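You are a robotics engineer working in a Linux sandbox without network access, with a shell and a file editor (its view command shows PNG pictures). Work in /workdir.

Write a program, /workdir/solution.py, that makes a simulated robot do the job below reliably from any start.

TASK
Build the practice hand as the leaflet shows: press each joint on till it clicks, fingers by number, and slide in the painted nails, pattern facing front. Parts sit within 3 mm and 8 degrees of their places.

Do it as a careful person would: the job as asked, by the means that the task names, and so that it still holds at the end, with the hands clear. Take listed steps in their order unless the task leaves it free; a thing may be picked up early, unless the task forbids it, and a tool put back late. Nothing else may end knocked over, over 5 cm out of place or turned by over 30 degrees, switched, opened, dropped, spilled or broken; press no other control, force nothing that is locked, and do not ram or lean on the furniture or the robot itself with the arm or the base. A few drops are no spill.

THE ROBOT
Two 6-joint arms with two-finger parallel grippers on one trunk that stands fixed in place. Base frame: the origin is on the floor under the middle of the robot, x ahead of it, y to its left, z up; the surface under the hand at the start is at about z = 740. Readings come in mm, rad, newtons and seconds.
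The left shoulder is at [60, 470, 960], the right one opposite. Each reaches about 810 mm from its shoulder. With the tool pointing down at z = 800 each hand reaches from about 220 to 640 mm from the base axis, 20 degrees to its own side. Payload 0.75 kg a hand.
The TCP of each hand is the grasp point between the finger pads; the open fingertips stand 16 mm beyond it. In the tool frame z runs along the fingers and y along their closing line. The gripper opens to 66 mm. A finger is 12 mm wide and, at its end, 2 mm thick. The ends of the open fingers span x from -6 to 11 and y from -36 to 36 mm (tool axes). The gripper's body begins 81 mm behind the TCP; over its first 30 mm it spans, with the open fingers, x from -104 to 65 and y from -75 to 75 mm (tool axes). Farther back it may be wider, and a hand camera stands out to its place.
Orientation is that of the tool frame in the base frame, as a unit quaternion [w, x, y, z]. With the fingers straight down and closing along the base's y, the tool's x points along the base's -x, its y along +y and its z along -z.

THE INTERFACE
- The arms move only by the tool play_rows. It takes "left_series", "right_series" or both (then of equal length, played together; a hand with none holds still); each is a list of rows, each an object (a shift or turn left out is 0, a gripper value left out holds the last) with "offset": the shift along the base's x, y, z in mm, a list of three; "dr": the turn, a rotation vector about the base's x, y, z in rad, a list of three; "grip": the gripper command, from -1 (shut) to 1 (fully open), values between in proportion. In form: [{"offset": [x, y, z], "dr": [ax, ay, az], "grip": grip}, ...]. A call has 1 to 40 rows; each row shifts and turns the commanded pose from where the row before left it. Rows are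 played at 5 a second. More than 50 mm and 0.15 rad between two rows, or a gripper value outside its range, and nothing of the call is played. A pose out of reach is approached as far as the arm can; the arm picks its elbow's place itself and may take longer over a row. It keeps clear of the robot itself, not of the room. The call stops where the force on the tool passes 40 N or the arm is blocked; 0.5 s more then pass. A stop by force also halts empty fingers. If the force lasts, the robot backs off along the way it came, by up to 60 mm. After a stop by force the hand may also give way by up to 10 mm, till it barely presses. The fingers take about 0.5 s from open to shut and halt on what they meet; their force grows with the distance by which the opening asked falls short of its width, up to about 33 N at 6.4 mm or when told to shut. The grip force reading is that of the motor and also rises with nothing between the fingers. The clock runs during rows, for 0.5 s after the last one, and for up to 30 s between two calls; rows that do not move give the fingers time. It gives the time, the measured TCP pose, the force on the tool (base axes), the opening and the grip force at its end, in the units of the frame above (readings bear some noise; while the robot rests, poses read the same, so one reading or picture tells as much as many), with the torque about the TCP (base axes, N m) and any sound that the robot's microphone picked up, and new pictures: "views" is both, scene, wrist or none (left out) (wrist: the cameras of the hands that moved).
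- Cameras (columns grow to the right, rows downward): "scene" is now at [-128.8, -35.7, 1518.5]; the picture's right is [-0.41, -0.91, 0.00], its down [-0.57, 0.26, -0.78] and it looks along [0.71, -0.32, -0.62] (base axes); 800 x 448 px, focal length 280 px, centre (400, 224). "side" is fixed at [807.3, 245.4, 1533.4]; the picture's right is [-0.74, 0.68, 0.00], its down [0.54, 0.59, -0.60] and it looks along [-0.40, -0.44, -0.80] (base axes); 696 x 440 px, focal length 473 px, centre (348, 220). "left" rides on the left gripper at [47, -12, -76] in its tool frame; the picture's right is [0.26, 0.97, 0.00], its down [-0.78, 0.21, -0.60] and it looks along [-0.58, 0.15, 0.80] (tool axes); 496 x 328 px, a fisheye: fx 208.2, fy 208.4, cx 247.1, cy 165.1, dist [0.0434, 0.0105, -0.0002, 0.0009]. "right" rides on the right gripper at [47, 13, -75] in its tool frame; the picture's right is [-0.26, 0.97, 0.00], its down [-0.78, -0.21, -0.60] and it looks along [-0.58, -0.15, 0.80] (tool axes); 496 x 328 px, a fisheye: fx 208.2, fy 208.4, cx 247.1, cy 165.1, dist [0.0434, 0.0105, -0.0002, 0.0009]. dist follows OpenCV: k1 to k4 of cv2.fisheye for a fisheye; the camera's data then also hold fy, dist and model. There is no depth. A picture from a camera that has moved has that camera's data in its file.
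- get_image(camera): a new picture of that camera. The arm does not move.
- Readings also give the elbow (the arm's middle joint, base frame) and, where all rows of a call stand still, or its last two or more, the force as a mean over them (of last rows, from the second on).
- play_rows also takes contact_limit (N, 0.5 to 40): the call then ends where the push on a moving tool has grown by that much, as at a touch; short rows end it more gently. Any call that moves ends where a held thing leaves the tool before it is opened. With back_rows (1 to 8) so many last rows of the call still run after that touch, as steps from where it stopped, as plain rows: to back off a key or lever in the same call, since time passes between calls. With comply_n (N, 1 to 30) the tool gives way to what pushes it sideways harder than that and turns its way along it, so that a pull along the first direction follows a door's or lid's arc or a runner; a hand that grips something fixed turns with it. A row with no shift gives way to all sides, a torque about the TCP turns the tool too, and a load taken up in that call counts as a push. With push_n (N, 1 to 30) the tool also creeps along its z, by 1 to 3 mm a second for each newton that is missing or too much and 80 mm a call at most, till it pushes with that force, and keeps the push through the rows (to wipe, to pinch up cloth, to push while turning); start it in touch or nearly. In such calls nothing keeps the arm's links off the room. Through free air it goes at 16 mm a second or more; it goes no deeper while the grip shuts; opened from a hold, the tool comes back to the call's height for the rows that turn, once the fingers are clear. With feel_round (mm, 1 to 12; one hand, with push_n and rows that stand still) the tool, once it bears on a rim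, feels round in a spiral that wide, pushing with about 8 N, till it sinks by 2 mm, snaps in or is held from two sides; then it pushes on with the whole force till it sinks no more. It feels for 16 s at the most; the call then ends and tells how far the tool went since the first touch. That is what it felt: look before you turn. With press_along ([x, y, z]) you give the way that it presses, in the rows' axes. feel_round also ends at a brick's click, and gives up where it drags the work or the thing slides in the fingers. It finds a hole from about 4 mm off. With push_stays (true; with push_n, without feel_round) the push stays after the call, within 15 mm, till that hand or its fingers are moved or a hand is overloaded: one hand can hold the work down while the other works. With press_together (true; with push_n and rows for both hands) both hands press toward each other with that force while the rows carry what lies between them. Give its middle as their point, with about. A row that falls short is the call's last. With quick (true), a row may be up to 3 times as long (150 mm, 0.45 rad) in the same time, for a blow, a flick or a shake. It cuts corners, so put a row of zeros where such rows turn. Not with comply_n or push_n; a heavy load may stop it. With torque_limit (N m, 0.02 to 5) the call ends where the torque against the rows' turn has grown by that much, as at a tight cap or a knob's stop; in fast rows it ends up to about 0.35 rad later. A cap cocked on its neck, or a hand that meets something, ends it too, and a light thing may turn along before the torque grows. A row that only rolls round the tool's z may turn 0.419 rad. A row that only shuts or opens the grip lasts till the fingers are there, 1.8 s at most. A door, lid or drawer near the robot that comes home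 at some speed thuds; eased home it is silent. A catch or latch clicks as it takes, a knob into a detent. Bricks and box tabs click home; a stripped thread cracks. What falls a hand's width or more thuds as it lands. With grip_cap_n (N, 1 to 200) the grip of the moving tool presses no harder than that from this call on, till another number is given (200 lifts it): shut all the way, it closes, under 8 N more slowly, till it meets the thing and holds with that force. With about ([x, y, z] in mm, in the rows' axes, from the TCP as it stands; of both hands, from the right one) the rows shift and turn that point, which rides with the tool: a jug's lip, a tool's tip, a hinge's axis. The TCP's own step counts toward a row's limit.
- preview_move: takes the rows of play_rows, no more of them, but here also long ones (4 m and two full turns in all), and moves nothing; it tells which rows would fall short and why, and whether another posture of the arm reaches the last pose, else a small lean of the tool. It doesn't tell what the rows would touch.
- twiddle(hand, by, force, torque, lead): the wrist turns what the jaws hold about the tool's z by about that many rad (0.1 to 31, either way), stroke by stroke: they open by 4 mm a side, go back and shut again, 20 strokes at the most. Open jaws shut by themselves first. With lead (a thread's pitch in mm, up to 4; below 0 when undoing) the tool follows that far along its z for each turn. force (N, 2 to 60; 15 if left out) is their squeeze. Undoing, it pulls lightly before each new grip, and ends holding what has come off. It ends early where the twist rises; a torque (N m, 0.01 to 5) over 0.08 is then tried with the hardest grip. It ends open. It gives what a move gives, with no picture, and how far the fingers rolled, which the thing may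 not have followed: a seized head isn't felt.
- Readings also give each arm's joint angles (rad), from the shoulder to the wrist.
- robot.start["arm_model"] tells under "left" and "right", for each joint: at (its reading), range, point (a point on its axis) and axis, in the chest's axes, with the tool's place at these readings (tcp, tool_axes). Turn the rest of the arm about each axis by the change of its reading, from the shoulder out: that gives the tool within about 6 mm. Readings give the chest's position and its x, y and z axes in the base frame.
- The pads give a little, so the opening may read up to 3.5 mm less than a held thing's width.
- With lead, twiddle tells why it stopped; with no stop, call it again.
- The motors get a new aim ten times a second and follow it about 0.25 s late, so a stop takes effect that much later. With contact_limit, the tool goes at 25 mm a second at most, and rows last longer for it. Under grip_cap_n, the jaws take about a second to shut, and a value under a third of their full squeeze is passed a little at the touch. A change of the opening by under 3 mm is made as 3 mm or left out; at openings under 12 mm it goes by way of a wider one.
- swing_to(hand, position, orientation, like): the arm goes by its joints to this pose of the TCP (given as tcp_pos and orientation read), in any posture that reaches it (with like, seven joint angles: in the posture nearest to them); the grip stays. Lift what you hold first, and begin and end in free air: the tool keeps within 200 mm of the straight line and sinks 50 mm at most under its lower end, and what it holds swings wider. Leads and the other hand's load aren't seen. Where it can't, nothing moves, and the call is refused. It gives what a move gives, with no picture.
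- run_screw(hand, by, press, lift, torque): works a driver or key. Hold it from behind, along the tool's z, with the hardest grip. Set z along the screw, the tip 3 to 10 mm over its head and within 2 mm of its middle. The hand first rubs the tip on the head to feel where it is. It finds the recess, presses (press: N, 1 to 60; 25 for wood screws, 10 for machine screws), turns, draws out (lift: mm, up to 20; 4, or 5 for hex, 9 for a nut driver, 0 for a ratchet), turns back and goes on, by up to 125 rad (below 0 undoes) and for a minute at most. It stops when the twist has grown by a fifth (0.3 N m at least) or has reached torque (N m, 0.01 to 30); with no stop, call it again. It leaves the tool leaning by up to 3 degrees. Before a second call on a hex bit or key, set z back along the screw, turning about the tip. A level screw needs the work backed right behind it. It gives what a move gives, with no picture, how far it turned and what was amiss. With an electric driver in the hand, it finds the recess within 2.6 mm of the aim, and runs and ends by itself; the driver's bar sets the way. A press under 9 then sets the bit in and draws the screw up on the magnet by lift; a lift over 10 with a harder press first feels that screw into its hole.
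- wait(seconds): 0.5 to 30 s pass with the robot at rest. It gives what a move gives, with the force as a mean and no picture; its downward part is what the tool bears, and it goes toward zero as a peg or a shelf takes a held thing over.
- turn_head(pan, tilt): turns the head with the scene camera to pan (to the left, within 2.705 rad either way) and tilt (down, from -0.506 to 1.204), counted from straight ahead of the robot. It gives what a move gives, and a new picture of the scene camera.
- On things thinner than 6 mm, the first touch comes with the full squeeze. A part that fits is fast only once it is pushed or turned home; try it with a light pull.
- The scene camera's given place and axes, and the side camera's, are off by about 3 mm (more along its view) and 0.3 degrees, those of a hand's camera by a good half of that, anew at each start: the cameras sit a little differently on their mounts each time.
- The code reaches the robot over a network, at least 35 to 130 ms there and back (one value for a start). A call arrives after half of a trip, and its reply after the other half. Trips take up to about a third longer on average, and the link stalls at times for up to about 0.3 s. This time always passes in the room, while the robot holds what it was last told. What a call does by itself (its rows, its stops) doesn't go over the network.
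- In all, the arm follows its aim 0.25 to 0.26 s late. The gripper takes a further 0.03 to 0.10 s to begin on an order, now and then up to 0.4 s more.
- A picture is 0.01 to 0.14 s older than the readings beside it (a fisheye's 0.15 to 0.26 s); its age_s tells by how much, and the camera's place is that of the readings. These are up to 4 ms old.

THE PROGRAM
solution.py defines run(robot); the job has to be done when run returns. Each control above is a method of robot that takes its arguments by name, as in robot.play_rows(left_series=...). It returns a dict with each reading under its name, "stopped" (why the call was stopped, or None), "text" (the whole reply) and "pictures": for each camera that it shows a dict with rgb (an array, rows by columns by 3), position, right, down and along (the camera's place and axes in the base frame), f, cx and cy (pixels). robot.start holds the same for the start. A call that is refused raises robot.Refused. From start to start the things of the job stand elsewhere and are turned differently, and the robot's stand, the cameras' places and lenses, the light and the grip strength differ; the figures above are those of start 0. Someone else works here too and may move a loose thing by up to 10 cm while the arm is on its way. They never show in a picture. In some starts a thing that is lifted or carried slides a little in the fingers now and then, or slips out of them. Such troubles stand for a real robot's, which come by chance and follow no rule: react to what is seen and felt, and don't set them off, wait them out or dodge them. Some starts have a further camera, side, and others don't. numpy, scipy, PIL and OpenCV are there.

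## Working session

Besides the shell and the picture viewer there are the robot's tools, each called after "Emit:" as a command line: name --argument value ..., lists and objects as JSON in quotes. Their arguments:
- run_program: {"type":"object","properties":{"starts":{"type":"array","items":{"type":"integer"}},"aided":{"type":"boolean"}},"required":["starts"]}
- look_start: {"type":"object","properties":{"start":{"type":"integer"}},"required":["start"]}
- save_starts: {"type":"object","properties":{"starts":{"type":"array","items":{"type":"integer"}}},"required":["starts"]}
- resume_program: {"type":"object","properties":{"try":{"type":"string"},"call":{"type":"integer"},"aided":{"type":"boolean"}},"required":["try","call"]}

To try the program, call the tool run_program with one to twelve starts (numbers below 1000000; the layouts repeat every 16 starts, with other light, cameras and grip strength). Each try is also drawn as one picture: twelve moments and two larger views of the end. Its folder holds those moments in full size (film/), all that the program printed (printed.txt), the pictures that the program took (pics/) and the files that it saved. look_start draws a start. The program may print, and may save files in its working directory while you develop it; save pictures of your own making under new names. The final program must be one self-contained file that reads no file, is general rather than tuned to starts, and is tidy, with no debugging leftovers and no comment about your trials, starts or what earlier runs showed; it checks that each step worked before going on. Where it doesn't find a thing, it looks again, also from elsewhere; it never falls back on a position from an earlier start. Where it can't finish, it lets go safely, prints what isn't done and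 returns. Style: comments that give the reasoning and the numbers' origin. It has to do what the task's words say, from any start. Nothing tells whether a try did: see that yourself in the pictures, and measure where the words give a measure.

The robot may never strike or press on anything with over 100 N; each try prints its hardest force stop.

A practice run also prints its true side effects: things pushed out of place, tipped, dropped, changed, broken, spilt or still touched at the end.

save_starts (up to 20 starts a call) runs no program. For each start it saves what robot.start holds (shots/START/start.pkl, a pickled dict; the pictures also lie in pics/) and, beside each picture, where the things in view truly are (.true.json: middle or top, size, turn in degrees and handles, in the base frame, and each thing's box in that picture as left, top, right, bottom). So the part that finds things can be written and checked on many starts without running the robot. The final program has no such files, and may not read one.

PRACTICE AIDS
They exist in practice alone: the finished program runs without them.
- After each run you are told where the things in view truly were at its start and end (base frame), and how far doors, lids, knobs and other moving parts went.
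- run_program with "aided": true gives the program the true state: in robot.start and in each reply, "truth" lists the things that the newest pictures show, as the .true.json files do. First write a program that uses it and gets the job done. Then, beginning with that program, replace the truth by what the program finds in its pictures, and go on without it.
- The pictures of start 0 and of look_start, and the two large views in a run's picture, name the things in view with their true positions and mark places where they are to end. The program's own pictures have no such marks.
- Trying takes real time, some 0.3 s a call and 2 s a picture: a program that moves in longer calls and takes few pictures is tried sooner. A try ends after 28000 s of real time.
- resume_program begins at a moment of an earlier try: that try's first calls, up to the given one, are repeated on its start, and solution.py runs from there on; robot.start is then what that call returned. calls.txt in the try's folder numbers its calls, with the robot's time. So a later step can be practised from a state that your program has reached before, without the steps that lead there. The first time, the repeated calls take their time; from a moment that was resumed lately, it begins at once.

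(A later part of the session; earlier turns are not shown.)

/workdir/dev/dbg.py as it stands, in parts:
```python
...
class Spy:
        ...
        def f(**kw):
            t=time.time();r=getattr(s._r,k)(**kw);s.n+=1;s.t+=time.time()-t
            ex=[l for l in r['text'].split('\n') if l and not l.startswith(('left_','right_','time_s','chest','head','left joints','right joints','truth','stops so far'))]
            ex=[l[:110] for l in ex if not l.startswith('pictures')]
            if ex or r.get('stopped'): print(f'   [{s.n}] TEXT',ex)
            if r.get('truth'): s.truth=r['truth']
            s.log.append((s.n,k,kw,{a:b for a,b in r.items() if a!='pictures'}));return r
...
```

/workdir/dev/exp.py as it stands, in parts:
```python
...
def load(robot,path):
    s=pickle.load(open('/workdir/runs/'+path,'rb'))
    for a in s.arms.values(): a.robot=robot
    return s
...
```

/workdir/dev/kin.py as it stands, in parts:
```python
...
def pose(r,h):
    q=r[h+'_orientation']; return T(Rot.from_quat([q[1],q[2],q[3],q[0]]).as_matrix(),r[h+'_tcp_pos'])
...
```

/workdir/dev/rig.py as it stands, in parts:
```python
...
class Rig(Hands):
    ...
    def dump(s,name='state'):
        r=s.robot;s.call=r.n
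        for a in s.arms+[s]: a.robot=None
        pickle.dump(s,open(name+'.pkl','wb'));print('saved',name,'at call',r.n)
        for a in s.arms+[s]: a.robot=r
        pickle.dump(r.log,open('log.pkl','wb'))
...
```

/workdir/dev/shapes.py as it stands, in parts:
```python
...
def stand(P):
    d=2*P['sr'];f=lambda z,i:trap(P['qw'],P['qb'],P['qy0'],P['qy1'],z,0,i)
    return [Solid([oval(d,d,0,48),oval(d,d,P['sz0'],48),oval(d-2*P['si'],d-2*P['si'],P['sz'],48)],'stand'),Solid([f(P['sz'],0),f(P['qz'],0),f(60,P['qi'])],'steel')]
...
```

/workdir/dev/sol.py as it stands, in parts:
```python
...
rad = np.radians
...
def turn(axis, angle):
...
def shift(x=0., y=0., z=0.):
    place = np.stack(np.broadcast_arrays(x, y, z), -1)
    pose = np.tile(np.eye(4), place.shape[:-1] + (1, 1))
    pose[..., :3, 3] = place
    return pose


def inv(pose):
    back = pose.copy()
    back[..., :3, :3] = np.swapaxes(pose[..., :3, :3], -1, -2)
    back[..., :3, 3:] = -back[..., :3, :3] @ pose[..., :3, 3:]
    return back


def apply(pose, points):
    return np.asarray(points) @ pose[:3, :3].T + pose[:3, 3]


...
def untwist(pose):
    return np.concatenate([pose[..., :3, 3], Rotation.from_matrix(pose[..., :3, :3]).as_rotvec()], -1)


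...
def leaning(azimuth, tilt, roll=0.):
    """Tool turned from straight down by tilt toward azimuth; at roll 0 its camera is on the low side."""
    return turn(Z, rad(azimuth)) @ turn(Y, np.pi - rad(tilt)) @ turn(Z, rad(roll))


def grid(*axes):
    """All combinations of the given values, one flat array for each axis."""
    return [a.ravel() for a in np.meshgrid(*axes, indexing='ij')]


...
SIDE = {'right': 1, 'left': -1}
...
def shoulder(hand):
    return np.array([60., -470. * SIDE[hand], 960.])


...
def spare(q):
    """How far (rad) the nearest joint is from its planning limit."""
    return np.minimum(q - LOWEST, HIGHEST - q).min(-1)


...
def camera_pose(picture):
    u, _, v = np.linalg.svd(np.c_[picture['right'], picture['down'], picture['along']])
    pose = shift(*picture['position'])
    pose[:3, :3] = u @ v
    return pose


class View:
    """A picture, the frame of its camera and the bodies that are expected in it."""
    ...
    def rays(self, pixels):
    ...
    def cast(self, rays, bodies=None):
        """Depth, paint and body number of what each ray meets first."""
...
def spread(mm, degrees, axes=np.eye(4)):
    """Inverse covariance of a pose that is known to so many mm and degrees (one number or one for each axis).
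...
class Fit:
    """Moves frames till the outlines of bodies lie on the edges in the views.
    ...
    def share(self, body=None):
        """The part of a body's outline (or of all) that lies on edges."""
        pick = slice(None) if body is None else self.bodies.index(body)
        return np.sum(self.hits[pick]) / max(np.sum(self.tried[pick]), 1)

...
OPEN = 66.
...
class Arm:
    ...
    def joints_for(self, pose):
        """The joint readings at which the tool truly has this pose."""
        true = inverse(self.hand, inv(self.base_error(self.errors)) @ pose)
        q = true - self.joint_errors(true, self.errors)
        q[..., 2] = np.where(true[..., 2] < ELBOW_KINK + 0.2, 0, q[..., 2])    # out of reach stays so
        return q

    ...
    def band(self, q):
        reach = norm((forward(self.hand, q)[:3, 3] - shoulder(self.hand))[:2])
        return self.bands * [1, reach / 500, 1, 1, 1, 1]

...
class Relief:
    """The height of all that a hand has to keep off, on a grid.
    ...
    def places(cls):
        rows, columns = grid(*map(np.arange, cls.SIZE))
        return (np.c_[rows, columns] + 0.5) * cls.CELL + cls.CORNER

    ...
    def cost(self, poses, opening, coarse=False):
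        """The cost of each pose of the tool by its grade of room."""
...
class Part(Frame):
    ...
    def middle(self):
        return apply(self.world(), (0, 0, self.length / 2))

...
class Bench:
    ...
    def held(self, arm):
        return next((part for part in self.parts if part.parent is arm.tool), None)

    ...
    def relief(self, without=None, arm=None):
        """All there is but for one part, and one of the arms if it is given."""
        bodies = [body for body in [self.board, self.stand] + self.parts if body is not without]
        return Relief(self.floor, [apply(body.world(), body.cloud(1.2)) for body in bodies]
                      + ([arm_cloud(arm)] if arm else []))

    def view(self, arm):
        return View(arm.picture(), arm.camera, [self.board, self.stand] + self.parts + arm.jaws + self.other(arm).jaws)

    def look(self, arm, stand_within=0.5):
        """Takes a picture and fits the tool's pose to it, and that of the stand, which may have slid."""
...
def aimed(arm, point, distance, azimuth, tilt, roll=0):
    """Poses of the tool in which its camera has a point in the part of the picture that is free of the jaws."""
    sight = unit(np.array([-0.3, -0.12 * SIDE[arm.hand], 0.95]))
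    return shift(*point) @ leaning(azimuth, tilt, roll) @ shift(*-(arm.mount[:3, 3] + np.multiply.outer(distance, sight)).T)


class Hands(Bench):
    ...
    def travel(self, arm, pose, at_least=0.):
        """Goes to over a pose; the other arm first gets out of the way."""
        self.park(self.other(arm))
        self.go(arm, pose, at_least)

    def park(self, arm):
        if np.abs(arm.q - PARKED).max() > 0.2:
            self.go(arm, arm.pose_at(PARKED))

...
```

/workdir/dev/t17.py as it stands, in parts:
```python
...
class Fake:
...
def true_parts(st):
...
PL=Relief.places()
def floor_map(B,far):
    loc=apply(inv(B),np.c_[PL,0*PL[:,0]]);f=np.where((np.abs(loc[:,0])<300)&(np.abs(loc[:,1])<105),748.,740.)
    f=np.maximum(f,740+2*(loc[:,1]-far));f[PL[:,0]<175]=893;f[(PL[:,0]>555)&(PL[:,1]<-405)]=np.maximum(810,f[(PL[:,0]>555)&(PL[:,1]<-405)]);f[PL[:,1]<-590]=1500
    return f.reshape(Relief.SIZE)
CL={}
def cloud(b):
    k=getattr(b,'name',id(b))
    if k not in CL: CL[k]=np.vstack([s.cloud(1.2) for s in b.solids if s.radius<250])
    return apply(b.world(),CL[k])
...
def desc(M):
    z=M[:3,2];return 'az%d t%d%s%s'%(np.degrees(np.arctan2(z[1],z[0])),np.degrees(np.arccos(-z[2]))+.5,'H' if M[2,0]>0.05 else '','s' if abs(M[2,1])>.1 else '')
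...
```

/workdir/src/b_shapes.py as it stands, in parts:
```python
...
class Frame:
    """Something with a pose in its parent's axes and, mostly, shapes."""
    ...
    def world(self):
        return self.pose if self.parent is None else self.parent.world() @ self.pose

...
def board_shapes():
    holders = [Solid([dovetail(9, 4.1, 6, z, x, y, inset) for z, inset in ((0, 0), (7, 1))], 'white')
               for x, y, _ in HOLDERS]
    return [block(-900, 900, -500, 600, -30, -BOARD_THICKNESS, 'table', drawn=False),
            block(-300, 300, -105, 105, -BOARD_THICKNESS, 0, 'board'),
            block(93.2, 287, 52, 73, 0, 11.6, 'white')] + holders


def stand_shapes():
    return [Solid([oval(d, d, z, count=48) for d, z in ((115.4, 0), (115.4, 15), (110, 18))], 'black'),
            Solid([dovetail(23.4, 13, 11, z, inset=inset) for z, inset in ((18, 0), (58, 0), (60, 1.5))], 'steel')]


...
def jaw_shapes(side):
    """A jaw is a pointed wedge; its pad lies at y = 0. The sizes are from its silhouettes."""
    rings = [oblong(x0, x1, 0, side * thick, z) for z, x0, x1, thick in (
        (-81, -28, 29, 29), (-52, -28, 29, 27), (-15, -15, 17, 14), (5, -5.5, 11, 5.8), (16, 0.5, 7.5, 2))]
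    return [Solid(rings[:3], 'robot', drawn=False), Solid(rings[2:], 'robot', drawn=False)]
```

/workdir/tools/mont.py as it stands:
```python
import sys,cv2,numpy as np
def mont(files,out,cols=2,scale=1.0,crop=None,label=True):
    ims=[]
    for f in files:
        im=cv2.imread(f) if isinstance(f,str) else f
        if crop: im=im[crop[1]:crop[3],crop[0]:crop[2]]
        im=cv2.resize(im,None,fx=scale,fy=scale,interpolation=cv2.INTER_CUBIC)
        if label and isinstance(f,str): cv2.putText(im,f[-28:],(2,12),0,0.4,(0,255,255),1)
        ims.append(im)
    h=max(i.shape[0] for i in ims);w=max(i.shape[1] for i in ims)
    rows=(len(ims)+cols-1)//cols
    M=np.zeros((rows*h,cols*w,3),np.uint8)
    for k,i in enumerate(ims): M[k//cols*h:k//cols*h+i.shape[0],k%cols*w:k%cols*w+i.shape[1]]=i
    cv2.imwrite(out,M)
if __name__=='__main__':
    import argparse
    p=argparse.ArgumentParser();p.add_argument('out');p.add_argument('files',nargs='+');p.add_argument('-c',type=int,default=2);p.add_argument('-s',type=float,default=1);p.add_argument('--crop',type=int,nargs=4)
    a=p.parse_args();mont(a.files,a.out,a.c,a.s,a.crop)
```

```bash
cd /workdir; cat > dev/t20.py <<'EOF'
from t17 import *
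def dense(part,room):
    L=min(part.length,53);out=[]
    M=part.world();ax=M[:3,2];h0=np.arctan2(ax[1],ax[0])
    sk,flip,pitch,lean,along=grid((0,-15,15,-30,30,-45,45,-65,65,90),(0,180),np.arange(-60,61,10),(0,-12,12),np.linspace(7,L-7,4))
    a=rad(np.abs(sk));along=np.where(np.abs(sk)>50,L/2,along)
    width=np.round(np.minimum(18/np.maximum(np.cos(a),1e-3)+10*np.tan(np.minimum(a,1.5)),part.length*np.sin(a)+18*np.cos(a)))
    P=M[:3,3]+along[:,None]*ax
    T=shift(*P.T)@turn(Z,h0+rad(sk+flip))@turn(X,rad(lean))@leaning(0,pitch)@shift(-PAD_MIDDLE,0,-13)
    return T,width,np.c_[sk,flip,pitch,lean,along]
def best(arm,part,rel,room=5):
    T,W,par=dense(part,room);ok=spare(arm.joints_for(T))>0;res=[]
    for wd in np.unique(W):
        i=np.nonzero(ok&(W==wd))[0]
        if not len(i): continue
        c=rel.cost(T[i],min(wd+room,66));res+=[(c[k],abs(par[i[k],0]),abs(par[i[k],3]),i[k]) for k in np.nonzero(np.isfinite(c))[0]]
    res.sort();return '%d ok; '%len(res)+('cost %.1f '%res[0][0]+str(par[res[0][3]].round())+desc(T[res[0][3]]) if res else '')
for st,xy in ((5,(633,-223)),(6,(629,-181)),(6,(636,-271)),(7,(638,-193)),(12,(636,-182)),(2,(590,37)),(8,(560,-162)),(14,(541,-135)),(14,(580,-130)),(11,(429,-290)),(12,(475,-293)),(8,(580,-201)),(14,(667,-162))):
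    r=Fake(st);arms=[Arm(r,h) for h in SIDE];B=shift(543,-48,748)@turn(Z,rad(-90))
    board=Frame(B,None,board_shapes());stand=Frame(B,None,stand_shapes());P=true_parts(st);CL.clear()
    far=max(170,max(p.middle()[0] for p in P)-543+25);floor=floor_map(B,far)
    p=min(P,key=lambda p:norm(p.middle()[:2]-xy));rel=Relief(floor,[cloud(b) for b in [board,stand]+P if b is not p])
    print(st,p.name,xy,'|',best(arms[int(xy[1]>0)],p,rel,5),'|',best(arms[int(xy[1]>0)],p,rel,9))
EOF
time python dev/t20.py
```

```text
5 tip (633, -223) | 1 ok; cost 3.0 [-30.   0. -20. -12.   7.]az79 t23Hs | 4 ok; cost 3.0 [90.  0. 10.  0. 18.]az-10 t10
6 tip (629, -181) | 0 ok;  | 0 ok; 
6 tip (636, -271) | 50 ok; cost 0.0 [  0. 180. -10.  12.   7.]az79 t16Hs | 35 ok; cost 0.0 [  0. 180. -10.  12.   7.]az79 t16Hs
7 tip (638, -193) | 18 ok; cost 1.0 [-30.   0.  20.   0.  28.]az44 t20 | 13 ok; cost 0.3 [ 90. 180.  20.   0.  18.]az-16 t20
12 tip (636, -182) | 14 ok; cost 0.0 [ 15. 180.  20.   0.   7.]az-5 t20 | 13 ok; cost 0.0 [ 15. 180.  20.   0.   7.]az-5 t20
2 tip (590, 37) | 0 ok;  | 0 ok; 
8 tip (560, -162) | 425 ok; cost 0.0 [ 0.  0.  0.  0. 21.]az-49 t0 | 384 ok; cost 0.0 [ 0.  0.  0.  0. 21.]az-49 t0
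14 tip (541, -135) | 242 ok; cost 0.0 [  0.   0.   0. -12.  28.]az31 t12s | 177 ok; cost 0.0 [  0.   0.  10. -12.  28.]az71 t16s
14 tip (580, -130) | 164 ok; cost 0.0 [ 0.  0. 10.  0.  7.]az20 t10 | 149 ok; cost 0.0 [ 0.  0. 10.  0.  7.]az20 t10
11 finger 1 (429, -290) | 191 ok; cost 0.3 [ 90.   0. -10.   0.  18.]az-2 t10H | 187 ok; cost 0.0 [-30.   0.   0. -12.   7.]az-31 t12s
12 finger 1 (475, -293) | 532 ok; cost 0.0 [-15.   0. -20.   0.  30.]az159 t20H | 465 ok; cost 0.0 [15.  0. 40.  0.  7.]az9 t40
8 tip (580, -201) | 32 ok; cost 1.0 [90.  0.  0.  0. 18.]az1 t0 | 20 ok; cost 3.0 [90.  0.  0.  0. 18.]az1 t0
14 tip (667, -162) | 8 ok; cost 0.0 [ 90. 180.  30.   0.  18.]az6 t30 | 8 ok; cost 0.0 [ 90. 180.  30.   0.  18.]az6 t30
real	0m4.506s
user	0m5.860s
sys	0m0.174s
```

```bash
cd /workdir; cat > dev/t21.py <<'EOF'
from t17 import *
T={'right':((120,-25,260,10,5,0),(70,-15,240,60,25,0),(250,-90,220,-20,-10,0),(200,0,200,100,20,0),(210,105,220,10,0,0),(150,15,210,30,35,0),(290,0,220,-50,10,0),(150,-25,220,30,0,150),(10,-45,230,35,30,0)),
   'left':((-110,-25,260,-10,5,0),(-70,-15,260,-60,25,0),(-150,-25,240,20,10,0),(-110,-25,250,-100,25,0),(-50,15,240,-30,35,0),(-130,-45,250,-30,0,-140),(10,-15,250,-45,50,0))}
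r=Fake(4)
for h in SIDE:
    arm=Arm(r,h)
    for x,y,d,az,t,roll in T[h]:
        o=[]
        for oy in (-48,-98,0):
            B=shift(543,oy,748)@turn(Z,rad(-90));M=aimed(arm,apply(B,(x,y,0)),d,az,t,roll);q=arm.joints_for(M);o.append(spare(q))
            if oy==-48: s=str(q)+str(M[:3,3].round())
        print(h,np.array(o),s)
EOF
python dev/t21.py; python - <<'EOF'
import pickle,numpy as np
for st in range(16):
    s=pickle.load(open(f'/workdir/shots/{st}/start.pkl','rb'))
    print(st,s['left_tcp_pos'],s['right_tcp_pos'],list(s['pictures']),np.round(s['pictures']['scene']['along'],2),np.round(s['pictures']['scene']['f']))
print([k for k in s])
EOF
```

```text
right [0.64 0.74 0.52] [ 0.67  0.55  1.26 -0.04  1.26  0.5 ][ 469. -158.  916.]
right [0.36 0.36 0.38] [ 0.52  0.39  1.73  0.35  0.66 -0.77][ 470. -186.  875.]
right [0.71 0.76 0.65] [0.38 0.48 1.5  0.12 1.29 0.69][ 461. -287.  882.]
right [0.54 0.56 0.5 ] [ 0.2   0.65  1.34  0.38  1.16 -1.7 ][ 541. -301.  851.]
right [-0.5 -0.5 -0.5] [ 0.37  1.18  0.   -0.    1.77  0.2 ][ 626. -248.  881.]
right [-0.15 -0.16 -0.09] [ 0.52  0.36  2.02  0.01  0.15 -0.01][ 479. -229.  840.]
right [0.64 0.69 0.56] [ 0.42  0.55  1.4  -0.18  1.15  1.37][ 526. -297.  876.]
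right [0.22 0.3  0.09] [ 0.53  0.82  0.89 -0.    1.43  2.63][ 540. -188.  881.]
right [0.14 0.06 0.23] [ 0.86  0.41  1.79 -0.29  0.44  0.47][415. -98. 860.]
left [ 0.12 -0.5   0.48] [ 0.81  0.9   0.61 -0.05  1.55  0.64][470.  51. 916.]
left [0.44 0.51 0.4 ] [ 0.69  0.49  1.51  0.22  0.74 -0.49][462.  99. 891.]
left [ 0.31 -0.5   0.5 ] [ 0.82  0.85  0.8  -0.16  1.43  1.19][476.  69. 894.]
left [0.5  0.4  0.56] [ 0.45  0.69  1.17  0.45  1.18 -1.45][517. 157. 883.]
left [0.2  0.32 0.1 ] [ 0.9   0.59  1.51 -0.45  0.5   0.71][457.  42. 859.]
left [-0.5 -0.5 -0.5] [ 0.72  1.14  0.   -0.    1.81  2.64][524.  62. 910.]
left [-0.13 -0.14 -0.5 ] [ 0.93  0.57  1.83 -2.42  0.17  2.52][415.  30. 831.]
0 [351.5, 21.1, 960.0] [329.6, -257.9, 1082.0] ['scene', 'right', 'left', 'side'] [ 0.71 -0.32 -0.62] 280.0
1 [274.1, 92.3, 1071.8] [372.9, -188.0, 1012.8] ['scene', 'right', 'left', 'side'] [ 0.49 -0.1  -0.86] 283.0
2 [348.0, 57.2, 1005.8] [345.2, -236.2, 1085.5] ['scene', 'right', 'left', 'side'] [ 0.75 -0.04 -0.66] 319.0
3 [335.3, 112.5, 1041.7] [422.1, -261.3, 998.2] ['scene', 'right', 'left', 'side'] [ 0.74 -0.14 -0.66] 300.0
4 [348.0, 52.9, 960.8] [367.1, -198.3, 1002.1] ['scene', 'right', 'left', 'side'] [ 0.48  0.06 -0.87] 294.0
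5 [285.4, 48.1, 1048.8] [358.6, -214.2, 990.7] ['scene', 'right', 'left', 'side'] [ 0.47 -0.2  -0.86] 300.0
6 [279.8, 72.9, 1050.4] [364.4, -202.9, 1000.9] ['scene', 'right', 'left', 'side'] [ 0.52 -0.23 -0.82] 322.0
7 [400.0, 118.0, 961.4] [350.1, -228.7, 1052.5] ['scene', 'right', 'left', 'side'] [ 0.72 -0.1  -0.69] 304.0
8 [268.1, 109.6, 1069.7] [359.0, -212.7, 1044.1] ['scene', 'right', 'left', 'side'] [ 0.7   0.11 -0.71] 306.0
9 [279.2, 75.6, 1067.5] [304.0, -180.7, 1072.5] ['scene', 'right', 'left', 'side'] [ 0.61  0.   -0.79] 274.0
10 [281.5, 66.5, 1058.4] [371.0, -191.9, 1011.5] ['scene', 'right', 'left', 'side'] [ 0.8  -0.2  -0.57] 268.0
11 [345.7, 73.9, 1006.0] [322.8, -143.4, 1037.0] ['scene', 'right', 'left', 'side'] [ 0.75 -0.25 -0.61] 304.0
12 [348.3, 53.7, 960.4] [392.8, -260.1, 1048.6] ['scene', 'right', 'left', 'side'] [ 0.74 -0.06 -0.67] 278.0
13 [346.8, 65.8, 961.3] [307.1, -175.2, 1058.4] ['scene', 'right', 'left', 'side'] [ 0.69  0.17 -0.7 ] 302.0
14 [331.7, 122.1, 1029.4] [400.5, -269.7, 1039.9] ['scene', 'right', 'left', 'side'] [ 0.57 -0.   -0.82] 362.0
15 [388.6, 151.9, 962.6] [363.3, -204.8, 994.6] ['scene', 'right', 'left', 'side'] [ 0.77 -0.06 -0.64] 304.0
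['stopped', 'text', 'time_s', 'left_tcp_pos', 'left_orientation', 'left_wrist_force', 'left_wrist_torque', 'left_gripper_width', 'left_finger_force', 'left_joint angles', 'left_elbow', 'right_tcp_pos', 'right_orientation', 'right_wrist_force', 'right_wrist_torque', 'right_gripper_width', 'right_finger_force', 'right_joint angles', 'right_elbow', 'chest position', 'chest axes', 'head pan, tilt', 'pictures', 'arm_model']
```

```bash
cd /workdir; cat > dev/survey0.py <<'EOF'
from rig import *
TOUR={'right':((120,-25,0,5,0),(70,-15,30,25,0),(250,-90,-45,-10,0),(200,0,70,20,0),(210,105,-10,5,0),(150,15,0,25,0),(290,0,-70,10,0),(150,-25,0,0,150),(10,-45,0,28,0)),
      'left':((-110,-25,0,8,0),(-70,-15,20,25,0),(-150,-25,-55,10,0),(-110,-25,60,25,0),(-50,15,-10,33,0),(-130,-60,0,5,140),(0,-15,20,38,0))}
def find_board(view,board,stand):
    pitch=5.;x,y=grid(np.arange(150,1000,pitch),np.arange(-750,750,pitch))
    pixels=view.pixels(np.c_[x,y,748+0*x]).astype(np.float32).reshape(170,300,2)
    light=np.log(10+cv2.remap(view.image.mean(2),pixels,None,cv2.INTER_LINEAR,borderMode=cv2.BORDER_REPLICATE))
    u,v=grid(*[np.arange(-70,71)*pitch]*2);best=(-np.inf,)
    for yaw in rad(np.arange(-130,-49,2.5)):
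        along,across,_=apply(turn(Z,-yaw),np.c_[u,v,0*u]).T
        out=np.maximum(np.abs(along)-300,np.abs(across)-105);ring=np.hypot(u,v)-58
        kernel=sum(sign*band/band.sum() for d in (out,ring) for sign,band in ((1,(d>0)&(d<20)),(-1,(d<0)&(d>-20))))
        score=cv2.filter2D(light,-1,kernel.reshape(141,141))[40:110].ravel();k=score.argmax()+40*300
        best=max(best,(score.max(),x[k],y[k],yaw))
    board.pose=shift(best[1],best[2],748)@turn(Z,best[3])
    fit=Fit([view],[board,stand],{board:spread((10,10,.02),(.02,.02,3))},(4,3,2));return best[0],fit
def vantage(w,arm,point,azimuth,tilt,roll=0,distance=230):
    ahead=np.degrees(np.arctan2(*(point-shoulder(arm.hand))[1::-1]))
    aside,steeper,farther=grid(np.arange(-30,31,15),np.arange(-20,41,5),(0,-30,40))
    tools=aimed(arm,point,distance+farther,ahead+SIDE[arm.hand]*azimuth+aside,tilt+steeper,SIDE[arm.hand]*roll)
    costs=np.abs(aside)/15+np.abs(steeper)/7+np.abs(farther)/25+w.relief(w.held(arm)).cost(shift(z=-10)@tools,OPEN,True)
    costs[spare(arm.joints_for(tools))<0.1]=np.inf
    return tools[costs.argmin()] if np.isfinite(costs.min()) else None
def run(robot):
    robot=Spy(robot);w=Rig(robot);w.save=False;w.seen=lambda arm,view,fit,before:S.append('%d/%d'%(fit.hits.sum(),fit.tried.sum()))
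    S=[];PL=Relief.places();f=np.full(len(PL),850.);f[PL[:,0]<175]=893;f[np.abs(PL[:,1])>590]=1500;w.floor=f.reshape(Relief.SIZE)
    for a in w.arms: w.park(a)
    pic=robot.get_image(camera='scene')['pictures']['scene'];v=View(pic,Frame(camera_pose(pic)),[w.board,w.stand])
    sc,fit=find_board(v,w.board,w.stand);print('board %.2f %.2f'%(sc,fit.share()),untwist(w.board.pose)*[1,1,1,57.3,57.3,57.3])
    loc=apply(inv(w.board.pose),np.c_[PL,0*PL[:,0]]);f=np.maximum(f,740+2*(loc[:,1]-150));w.floor=f.reshape(Relief.SIZE)
    V=[(pic,v.frame.pose,[],1)]
    for arm in w.arms:
        for x,y,az,t,roll in TOUR[arm.hand]:
            M=vantage(w,arm,apply(w.board.pose,(x,y,0)),az,t,roll)
            if M is None: S.append('-');continue
            w.travel(arm,M);n=len(arm.sightings);q0=arm.errors.copy();v=w.look(arm,3)
            V.append((arm.reply['pictures'][arm.hand],arm.camera.world(),[j.world() for j in arm.jaws],(q0!=arm.errors).any()))
    print(' '.join(S),w.stand.pose[:2,3])
    pickle.dump((w.board.pose,w.stand.pose,V),open('survey.pkl','wb'));del w.seen;w.dump('cal')
EOF
cat > dev/t22.py <<'EOF'
from survey0 import *
for st in range(16):
    pic=pickle.load(open(f'/workdir/shots/{st}/start.pkl','rb'))['pictures']['scene']
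    board=Frame(np.eye(4),None,board_shapes());stand=Frame(np.eye(4),board,stand_shapes());t=time.time()
    v=View(pic,Frame(camera_pose(pic)),[board,stand]);sc,fit=find_board(v,board,stand)
    print(st,'%.2f %.2f'%(sc,fit.share()),untwist(board.pose)*[1,1,1,57.3,57.3,57.3],'%.1fs'%(time.time()-t))
EOF
python dev/t22.py; cat > solution.py <<'EOF'
import sys; sys.path.insert(0,'/workdir/dev')
from survey0 import run
EOF
```

```text
0 0.71 0.14 [ 493.31  709.83  748.      0.      0.   -112.91] 0.1s
1 0.68 0.78 [548.48 -47.35 748.    -0.    -0.   -89.84] 0.1s
2 0.75 0.78 [539.23 -41.68 748.     0.    -0.   -89.53] 0.1s
3 0.77 0.78 [548.02 -49.79 748.    -0.    -0.   -89.54] 0.1s
4 0.85 0.29 [561.22 742.53 748.    -0.     0.   -48.07] 0.1s
5 0.88 0.15 [560.01 746.11 748.     0.     0.   -52.71] 0.1s
6 0.76 0.83 [547.69 -47.43 748.    -0.     0.   -89.54] 0.1s
7 0.77 0.78 [547.1  -44.37 748.    -0.     0.   -89.82] 0.1s
8 0.66 0.82 [550.76 -43.79 748.     0.     0.   -89.87] 0.1s
9 1.00 0.21 [526.87 742.42 748.    -0.     0.   -50.  ] 0.1s
10 0.92 0.24 [483.27 743.99 748.    -0.    -0.   -49.39] 0.1s
11 0.64 0.75 [547.48 -49.55 748.    -0.    -0.   -89.67] 0.1s
12 0.74 0.24 [ 485.21  738.69  748.     -0.      0.   -124.84] 0.1s
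13 0.77 0.21 [515.46 739.69 748.    -0.    -0.   -47.03] 0.1s
14 0.76 0.78 [540.98 -43.68 748.    -0.     0.   -89.82] 0.1s
15 0.75 0.78 [538.73 -41.08 748.     0.     0.   -89.82] 0.1s
```

```bash
cd /workdir; python - <<'EOF'
p='dev/survey0.py';s=open(p).read()
a=s.index("        out=np.maximum(np.abs(along)");b=s.index("        best=max(best")
s=s[:a]+'''        sides=[(along-300,abs(across)<105),(-along-300,abs(across)<105),(across-105,abs(along)<300),(-across-105,abs(along)<300),(np.hypot(u,v)-58,True)]
        score=0
        for d,span in sides:
            kernel=sum(sign*band/band.sum() for sign in (1,-1) for band in [span&(abs(d-8*sign)<8)])
            score=score+np.minimum(cv2.filter2D(light,-1,kernel.reshape(141,141)),.3).ravel()
        k=score.argmax()
'''+s[b:]
open(p,'w').write(s)
EOF
python dev/t22.py
```

```text
0 1.35 0.26 [ 879.78 -651.89  748.      0.      0.    -89.86] 0.5s
1 1.39 0.78 [548.49 -47.33 748.    -0.    -0.   -89.84] 0.5s
2 1.49 0.78 [539.23 -41.68 748.     0.    -0.   -89.53] 0.5s
3 1.50 0.78 [548.03 -49.78 748.    -0.    -0.   -89.54] 0.5s
4 1.31 0.35 [ 770.11 -148.8   748.     -0.     -0.    -89.31] 0.5s
5 1.19 0.16 [ 995.45 -690.59  748.     -0.      0.    -88.95] 0.5s
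6 1.29 0.83 [547.7  -47.44 748.    -0.     0.   -89.54] 0.5s
7 1.43 0.78 [547.11 -44.37 748.    -0.     0.   -89.82] 0.5s
8 1.17 0.28 [771.4  625.77 748.    -0.    -0.   -88.25] 0.5s
9 1.37 0.81 [551.97 -46.6  748.    -0.    -0.   -89.87] 0.5s
10 1.48 0.75 [543.44 -42.26 748.     0.    -0.   -89.38] 0.5s
11 1.33 0.76 [547.49 -49.55 748.    -0.    -0.   -89.67] 0.6s
12 1.21 0.74 [543.7  -45.01 748.    -0.    -0.   -89.38] 0.5s
13 1.31 0.75 [550.01 -44.4  748.    -0.    -0.   -89.35] 0.5s
14 1.41 0.78 [540.98 -43.67 748.    -0.     0.   -89.82] 0.5s
15 1.22 0.27 [847.11 544.82 748.     0.     0.   -61.74] 0.5s
```

```bash
cd /workdir; python tools/mont.py v/a.png shots/0/pics/000_scene.png shots/4/pics/000_scene.png shots/5/pics/000_scene.png shots/15/pics/000_scene.png -c 2 -s 0.9
```

```text
(no output)
```

View /workdir/v/a.png

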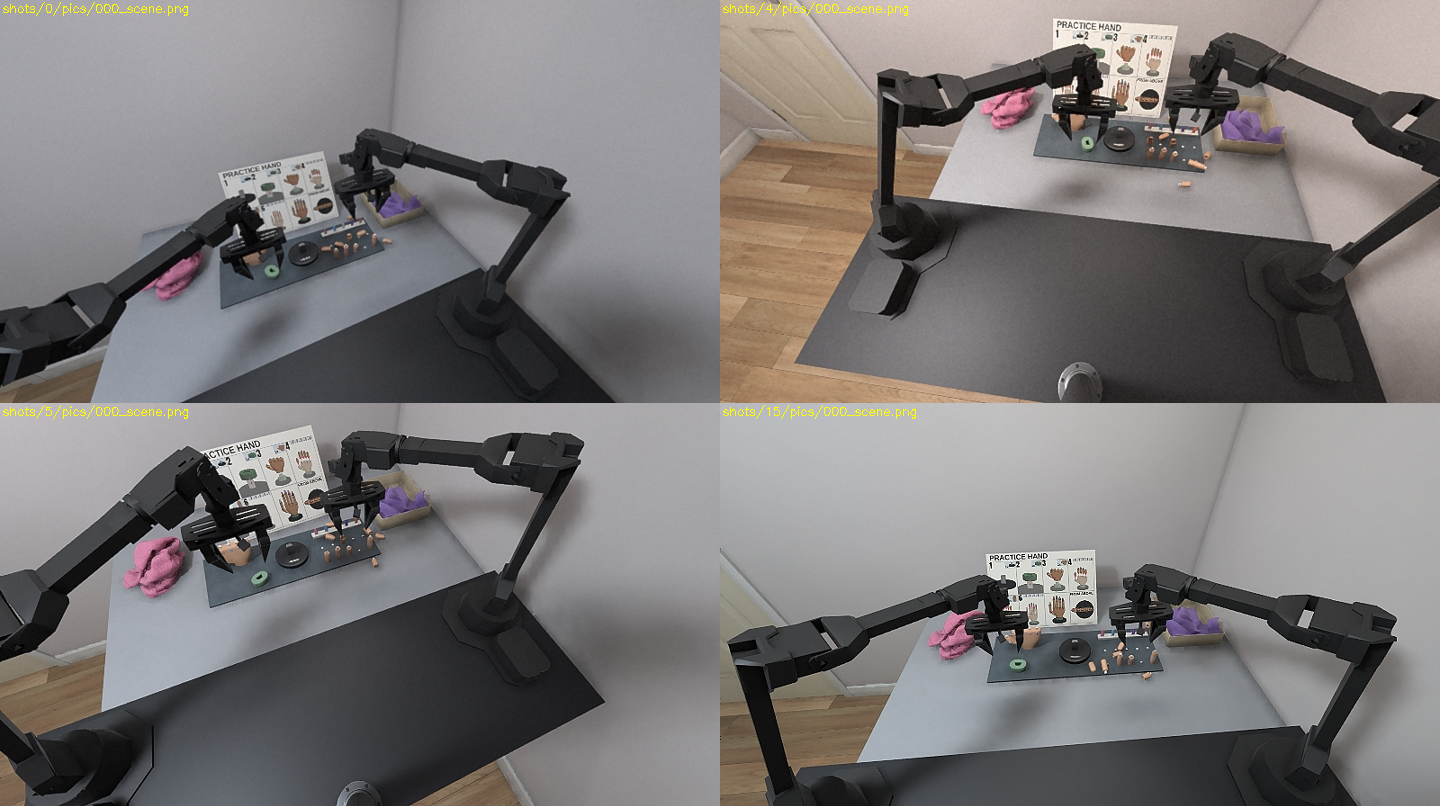

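```bash
cd /workdir; sed -i 's/        k=score.argmax()$/        score[(abs(x-500)>200)|(abs(y)>300)]=0;k=score.argmax()/' dev/survey0.py; python dev/t22.py | awk '{printf "%s %s %s | ",$1,$2,$3}'
```

```text
0 1.20 0.74 | 1 1.39 0.78 | 2 1.49 0.78 | 3 1.50 0.78 | 4 1.20 0.72 | 5 1.14 0.76 | 6 1.29 0.83 | 7 1.43 0.78 | 8 1.17 0.82 | 9 1.37 0.81 | 10 1.48 0.75 | 11 1.33 0.76 | 12 1.21 0.74 | 13 1.31 0.75 | 14 1.41 0.78 | 15 1.15 0.79 | 
```

Emit:
run_program --starts '[2,6,14,7]' --aided true

```text
start 2: the program ran to its end; ended at 90 s after 36 calls; force stops 0; side effects: none; picture: runs/036_start2/film.png
truly, at the start (base frame, mm): wrist cuff middle [476.0, 90.0, 759.0], turned -68.0 degrees; painted nail middle [605.0, -158.0, 769.0], turned -90.0 degrees; practice palm middle [588.0, 138.0, 795.0], turned -90.0 degrees; practice thumb middle [412.0, -299.0, 748.0], turned 60.0 degrees; practice fingertip middle [557.0, -147.0, 757.0], turned -33.0 degrees; practice finger middle [475.0, -158.0, 774.0], turned -90.0 degrees; practice fingertip middle [590.0, 37.0, 757.0], turned 157.0 degrees; practice finger middle [475.0, -318.0, 779.0], turned -90.0 degrees; practice fingertip middle [550.0, -209.0, 757.0], turned -94.0 degrees; practice finger middle [475.0, -198.0, 776.0], turned -90.0 degrees; practice fingertip middle [696.0, -211.0, 749.0], turned 82.0 degrees; practice finger middle [475.0, -238.0, 770.0], turned -90.0 degrees; practice fingertip middle [494.0, -278.0, 757.0], turned -83.0 degrees; practice stand middle [543.0, -48.0, 778.0], turned -90.0 degrees; practice work board middle [543.0, -48.0, 753.0], turned -90.0 degrees
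truly, at the end (base frame, mm): wrist cuff middle [476.0, 90.0, 759.0], turned -68.0 degrees; painted nail middle [605.0, -198.0, 769.0], turned -90.0 degrees; painted nail middle [605.0, -158.0, 769.0], turned -90.0 degrees; practice palm middle [588.0, 138.0, 795.0], turned -90.0 degrees; practice thumb middle [412.0, -299.0, 748.0], turned 60.0 degrees; practice fingertip middle [557.0, -147.0, 757.0], turned -33.0 degrees; practice finger middle [475.0, -158.0, 774.0], turned -90.0 degrees; practice fingertip middle [590.0, 37.0, 757.0], turned 157.0 degrees; practice finger middle [475.0, -318.0, 779.0], turned -90.0 degrees; practice fingertip middle [550.0, -209.0, 757.0], turned -94.0 degrees; practice finger middle [475.0, -198.0, 776.0], turned -90.0 degrees; practice fingertip middle [696.0, -211.0, 749.0], turned 82.0 degrees; practice finger middle [475.0, -238.0, 770.0], turned -90.0 degrees; practice fingertip middle [494.0, -278.0, 757.0], turned -83.0 degrees; practice stand middle [543.0, -48.0, 778.0], turned -90.0 degrees; practice work board middle [543.0, -48.0, 753.0], turned -90.0 degrees
   [3] TEXT ['taken']
board 1.50 0.79 [539.09 -41.74 748.     0.    -0.   -89.58]
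229/338 209/293 142/218 243/400 172/188 213/299 113/159 189/279 210/339 117/140 194/269 137/180 211/305 166/230 62/65 213/328 [-0.37  0.04]
saved cal at call 36

start 6: the program ran to its end; ended at 88 s after 36 calls; force stops 0; side effects: none; picture: runs/036_start6/film.png
truly, at the start (base frame, mm): wrist cuff middle [476.0, 83.0, 759.0], turned 138.0 degrees; painted nail middle [605.0, -238.0, 769.0], turned -90.0 degrees; painted nail middle [605.0, -318.0, 769.0], turned -90.0 degrees; painted nail middle [605.0, -198.0, 769.0], turned -90.0 degrees; painted nail middle [605.0, -158.0, 769.0], turned -90.0 degrees; painted nail middle [605.0, -278.0, 769.0], turned -90.0 degrees; practice palm middle [588.0, 138.0, 795.0], turned -90.0 degrees; practice thumb middle [398.0, -291.0, 748.0], turned -13.0 degrees; practice fingertip middle [629.0, -181.0, 757.0], turned -15.0 degrees; practice finger middle [475.0, -158.0, 774.0], turned -90.0 degrees; practice fingertip middle [459.0, -47.0, 757.0], turned 97.0 degrees; practice finger middle [475.0, -318.0, 779.0], turned -90.0 degrees; practice fingertip middle [518.0, -130.0, 757.0], turned 180.0 degrees; practice finger middle [475.0, -198.0, 776.0], turned -90.0 degrees; practice fingertip middle [636.0, -271.0, 757.0], turned -141.0 degrees; practice finger middle [475.0, -238.0, 770.0], turned -90.0 degrees
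truly, at the end (base frame, mm): wrist cuff middle [476.0, 83.0, 759.0], turned 138.0 degrees; painted nail middle [605.0, -198.0, 769.0], turned -90.0 degrees; painted nail middle [605.0, -158.0, 769.0], turned -90.0 degrees; practice palm middle [588.0, 138.0, 795.0], turned -90.0 degrees; practice thumb middle [398.0, -291.0, 748.0], turned -13.0 degrees; practice fingertip middle [629.0, -181.0, 757.0], turned -15.0 degrees; practice finger middle [475.0, -158.0, 774.0], turned -90.0 degrees; practice fingertip middle [459.0, -47.0, 757.0], turned 97.0 degrees; practice finger middle [475.0, -318.0, 779.0], turned -90.0 degrees; practice fingertip middle [518.0, -130.0, 757.0], turned 180.0 degrees; practice finger middle [475.0, -198.0, 776.0], turned -90.0 degrees; practice fingertip middle [636.0, -271.0, 757.0], turned -141.0 degrees; practice finger middle [475.0, -238.0, 770.0], turned -90.0 degrees; practice fingertip middle [487.0, -365.0, 749.0], turned 92.0 degrees; practice stand middle [543.0, -48.0, 778.0], turned -90.0 degrees; practice work board middle [543.0, -48.0, 753.0], turned -90.0 degrees
   [3] TEXT ['taken']
board 1.46 0.87 [547.66 -47.31 748.    -0.     0.   -89.55]
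227/324 203/287 147/221 254/397 162/170 228/306 127/160 165/277 223/348 130/166 180/266 125/182 188/301 159/237 68/74 198/337 [-0.97 -0.44]
saved cal at call 36

start 14: the program crashed; ended at 80 s after 34 calls; force stops 0; side effects: none; picture: runs/036_start14/film.png
truly, at the start (base frame, mm): wrist cuff middle [507.0, 111.0, 759.0], turned 70.0 degrees; painted nail middle [605.0, -238.0, 769.0], turned -90.0 degrees; painted nail middle [605.0, -318.0, 769.0], turned -90.0 degrees; painted nail middle [605.0, -198.0, 769.0], turned -90.0 degrees; painted nail middle [605.0, -158.0, 769.0], turned -90.0 degrees; painted nail middle [605.0, -278.0, 769.0], turned -90.0 degrees; practice palm middle [588.0, 138.0, 795.0], turned -90.0 degrees; practice thumb middle [394.0, -260.0, 748.0], turned 101.0 degrees; practice fingertip middle [541.0, -135.0, 757.0], turned -149.0 degrees; practice finger middle [486.0, -137.0, 756.0], turned -161.0 degrees; practice fingertip middle [580.0, -130.0, 757.0], turned 111.0 degrees; practice finger middle [475.0, -318.0, 779.0], turned -90.0 degrees; practice fingertip middle [577.0, -201.0, 757.0], turned 21.0 degrees; practice finger middle [481.0, -183.0, 756.0], turned -112.0 degrees; practice fingertip middle [667.0, -162.0, 749.0], turned -174.0 degrees; practice finger middle [475.0, -238.0, 770.0], turned -90.0 degrees
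truly, at the end (base frame, mm): wrist cuff middle [507.0, 111.0, 759.0], turned 70.0 degrees; painted nail middle [605.0, -238.0, 769.0], turned -90.0 degrees; painted nail middle [605.0, -318.0, 769.0], turned -90.0 degrees; painted nail middle [605.0, -198.0, 769.0], turned -90.0 degrees; painted nail middle [605.0, -158.0, 769.0], turned -90.0 degrees; painted nail middle [605.0, -278.0, 769.0], turned -90.0 degrees; practice palm middle [588.0, 138.0, 795.0], turned -90.0 degrees; practice thumb middle [394.0, -260.0, 748.0], turned 101.0 degrees; practice fingertip middle [541.0, -135.0, 757.0], turned -149.0 degrees; practice finger middle [486.0, -137.0, 756.0], turned -161.0 degrees; practice fingertip middle [580.0, -130.0, 757.0], turned 111.0 degrees; practice finger middle [475.0, -318.0, 779.0], turned -90.0 degrees; practice fingertip middle [577.0, -201.0, 757.0], turned 21.0 degrees; practice finger middle [481.0, -183.0, 756.0], turned -112.0 degrees; practice fingertip middle [667.0, -162.0, 749.0], turned -174.0 degrees; practice finger middle [475.0, -238.0, 770.0], turned -90.0 degrees
   [3] TEXT ['taken']
board 1.50 0.81 [540.96 -43.73 748.    -0.     0.   -89.83]
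Traceback (most recent call last):
  File "/workdir/dev/survey0.py", line 39, in run
    w.travel(arm,M);n=len(arm.sightings);q0=arm.errors.copy();v=w.look(arm,3)
    ~~~~~~~~^^^^^^^
  File "/workdir/dev/sol.py", line 1234, in travel
    self.go(arm, pose, at_least)
    ~~~~~~~^^^^^^^^^^^^^^^^^^^^^
  File "/workdir/dev/sol.py", line 1243, in go
    path = way_to(arm, pose, self.relief(held, self.other(arm)), load, at_least)
  File "/workdir/dev/sol.py", line 979, in way_to
    raise Trouble('no clear way for the %s hand' % arm.hand)
sol.Trouble: no clear way for the left hand

start 7: the program ran to its end; ended at 89 s after 36 calls; force stops 0; side effects: none; picture: runs/036_start7/film.png
truly, at the start (base frame, mm): wrist cuff middle [462.0, 126.0, 759.0], turned 112.0 degrees; painted nail middle [605.0, -318.0, 769.0], turned -90.0 degrees; painted nail middle [605.0, -198.0, 769.0], turned -90.0 degrees; painted nail middle [605.0, -158.0, 769.0], turned -90.0 degrees; painted nail middle [605.0, -278.0, 769.0], turned -90.0 degrees; practice palm middle [588.0, 138.0, 795.0], turned -90.0 degrees; practice thumb middle [424.0, -317.0, 751.0], turned -132.0 degrees; practice fingertip middle [638.0, -193.0, 757.0], turned 164.0 degrees; practice finger middle [475.0, -158.0, 774.0], turned -90.0 degrees; practice fingertip middle [518.0, -237.0, 757.0], turned 42.0 degrees; practice finger middle [475.0, -318.0, 779.0], turned -90.0 degrees; practice fingertip middle [458.0, -105.0, 757.0], turned -143.0 degrees; practice finger middle [475.0, -198.0, 776.0], turned -90.0 degrees; practice fingertip middle [575.0, -327.0, 757.0], turned -40.0 degrees; practice finger middle [475.0, -238.0, 770.0], turned -90.0 degrees; practice fingertip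 middle [712.0, -326.0, 749.0], turned -70.0 degrees
truly, at the end (base frame, mm): wrist cuff middle [462.0, 126.0, 759.0], turned 112.0 degrees; painted nail middle [605.0, -198.0, 769.0], turned -90.0 degrees; painted nail middle [605.0, -158.0, 769.0], turned -90.0 degrees; practice palm middle [588.0, 138.0, 795.0], turned -90.0 degrees; practice thumb middle [424.0, -317.0, 751.0], turned -132.0 degrees; practice fingertip middle [638.0, -193.0, 757.0], turned 164.0 degrees; practice finger middle [475.0, -158.0, 774.0], turned -90.0 degrees; practice fingertip middle [518.0, -237.0, 757.0], turned 42.0 degrees; practice finger middle [475.0, -318.0, 779.0], turned -90.0 degrees; practice fingertip middle [458.0, -105.0, 757.0], turned -143.0 degrees; practice finger middle [475.0, -198.0, 776.0], turned -90.0 degrees; practice fingertip middle [575.0, -327.0, 757.0], turned -40.0 degrees; practice finger middle [475.0, -238.0, 770.0], turned -90.0 degrees; practice fingertip middle [712.0, -326.0, 749.0], turned -70.0 degrees; practice stand middle [543.0, -48.0, 778.0], turned -90.0 degrees; practice work board middle [543.0, -48.0, 753.0], turned -90.0 degrees
   [3] TEXT ['taken']
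board 1.45 0.81 [547.08 -44.39 748.    -0.     0.   -89.81]
226/333 207/289 165/230 263/401 165/186 218/313 124/169 180/287 213/353 120/152 193/267 130/183 181/303 160/229 66/74 203/325 [-1.01 -0.04]
saved cal at call 36
```

```bash
cd /workdir; cat > dev/sv.py <<'EOF'
from t17 import *
def load_survey(path):
    B,S,V=pickle.load(open(path,'rb'));board=Frame(B,None,board_shapes());stand=Frame(S,board,stand_shapes());W=[]
    for pic,cam,jaws,ok in V:
        v=View(pic,Frame(cam),[board,stand]+[Frame(j,None,jaw_shapes(s)) for j,s in zip(jaws,(1,-1))]);W.append(v)
    return board,stand,W
def true_in(board,st):
    P=true_parts(st);T=board.pose@inv(shift(543,-98 if st%16==0 else -48,748)@turn(Z,rad(-90)))
    for p in P: p.pose=T@p.pose
    return P
EOF
cat > dev/t23.py <<'EOF'
from sv import *
I=[];plot=np.full((700,900,3),255,np.uint8)
for st in (2,6,7):
    board,stand,V=load_survey(f'/workdir/runs/036_start{st}/survey.pkl');P=true_in(board,st)
    for k,v in enumerate(V):
        if k in (1,5,7,12): I.append(np.uint8(v.image[::-1,::-1,::-1]))
        h,w=v.image.shape[:2];px=np.stack(np.meshgrid(np.arange(0,w,2),np.arange(0,h,2)),-1).reshape(-1,2).astype(float)
        d,paint,own=v.cast(v.rays(px),v.bodies+P);paint=paint.reshape(h//2,w//2);im=v.image[::2,::2]
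        if k in (0,1,5,12):
          tab=np.median(im[(paint==INK['table'])&(im.mean(2)>60)],0);brd=np.median(im[paint==INK['board']],0);o=''
          for n in ('skin','green','orange','pink','blue','purple','grey','white'):
            m=cv2.erode(np.uint8(paint==INK[n]),np.ones((2,2)))>0
            if m.sum()>3: c=np.median(im[m],0);l=np.log(c/c[1])-np.log(brd/brd[1]);o+=' %s %.2f %.2f %.1f'%(n[:2],l[0],l[2],c[1]/brd[1])
          print(st,k,tab,brd,o)
mont(I,'/workdir/v/a.png',4,.8)
EOF
python dev/t23.py
```

```text
2 0 [138. 136. 143.] [78. 85. 93.]  sk 0.32 -0.25 1.3 gr -0.13 -0.22 1.3 wh 0.13 -0.11 2.0
2 1 [191. 195. 210.] [ 98. 109. 122.]  sk 0.29 -0.22 1.6 pi 0.49 0.14 1.1 wh 0.12 -0.09 2.1
2 5 [164. 161. 182.] [101. 112. 126.]  sk 0.29 -0.24 1.8 pi 0.41 0.07 1.1 wh 0.09 -0.08 2.0
2 12 [192. 200. 220.] [ 84.  93. 106.]  sk 0.30 -0.24 1.5 gr -0.10 -0.19 1.7 pi 0.59 0.14 0.8 wh 0.12 -0.09 1.4
6 0 [141. 139. 137.] [75. 82. 85.]  sk 0.33 -0.25 1.4 gr -0.07 -0.20 1.8 wh 0.12 -0.09 1.4
6 1 [158. 152. 151.] [77. 81. 84.]  sk 0.30 -0.24 1.6 or 0.68 -0.35 0.8 pi 0.51 0.15 1.2 bl -0.22 0.12 1.6 pu 0.40 0.55 0.8 wh 0.10 -0.07 2.2
6 5 [125. 113. 118.] [77. 81. 84.]  sk 0.31 -0.26 1.7 or 0.55 -0.21 1.2 pi 0.43 0.07 1.4 bl -0.08 0.05 1.7 pu 0.25 0.27 1.1 gr 0.08 -0.07 2.0 wh 0.10 -0.07 2.0
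6 12 [170. 168. 166.] [73. 78. 79.]  sk 0.31 -0.25 1.6 gr -0.10 -0.19 1.8 pi 0.54 0.12 0.9 bl -inf -0.01 0.0 wh 0.11 -0.12 1.8
7 0 [148. 136. 133.] [83. 85. 87.]  sk 0.32 -0.26 1.4 gr -0.12 -0.22 1.4 wh 0.14 -0.08 1.7
7 1 [156. 152. 152.] [77. 81. 85.]  sk 0.30 -0.27 1.5 or 0.65 -0.35 0.8 pi 0.48 0.12 1.3 bl -0.22 0.12 1.6 pu 0.30 0.46 0.9 wh 0.08 -0.09 2.3
7 5 [133. 124. 131.] [84. 89. 93.]  sk 0.30 -0.24 1.8 or 0.64 -0.27 1.0 pi 0.48 0.08 1.0 bl -0.18 0.08 1.3 pu 0.29 0.40 0.9 wh 0.09 -0.08 2.0
7 12 [191. 193. 200.] [84. 90. 96.]  sk 0.29 -0.25 1.6 gr -0.10 -0.19 1.9 pi 0.57 0.12 0.8 bl nan nan 0.0 wh 0.12 -0.12 1.6/workdir/dev/t23.py:13: RuntimeWarning: divide by zero encountered in log
  if m.sum()>3: c=np.median(im[m],0);l=np.log(c/c[1])-np.log(brd/brd[1]);o+=' %s %.2f %.2f %.1f'%(n[:2],l[0],l[2],c[1]/brd[1])
/workdir/dev/t23.py:13: RuntimeWarning: invalid value encountered in divide
  if m.sum()>3: c=np.median(im[m],0);l=np.log(c/c[1])-np.log(brd/brd[1]);o+=' %s %.2f %.2f %.1f'%(n[:2],l[0],l[2],c[1]/brd[1])
```

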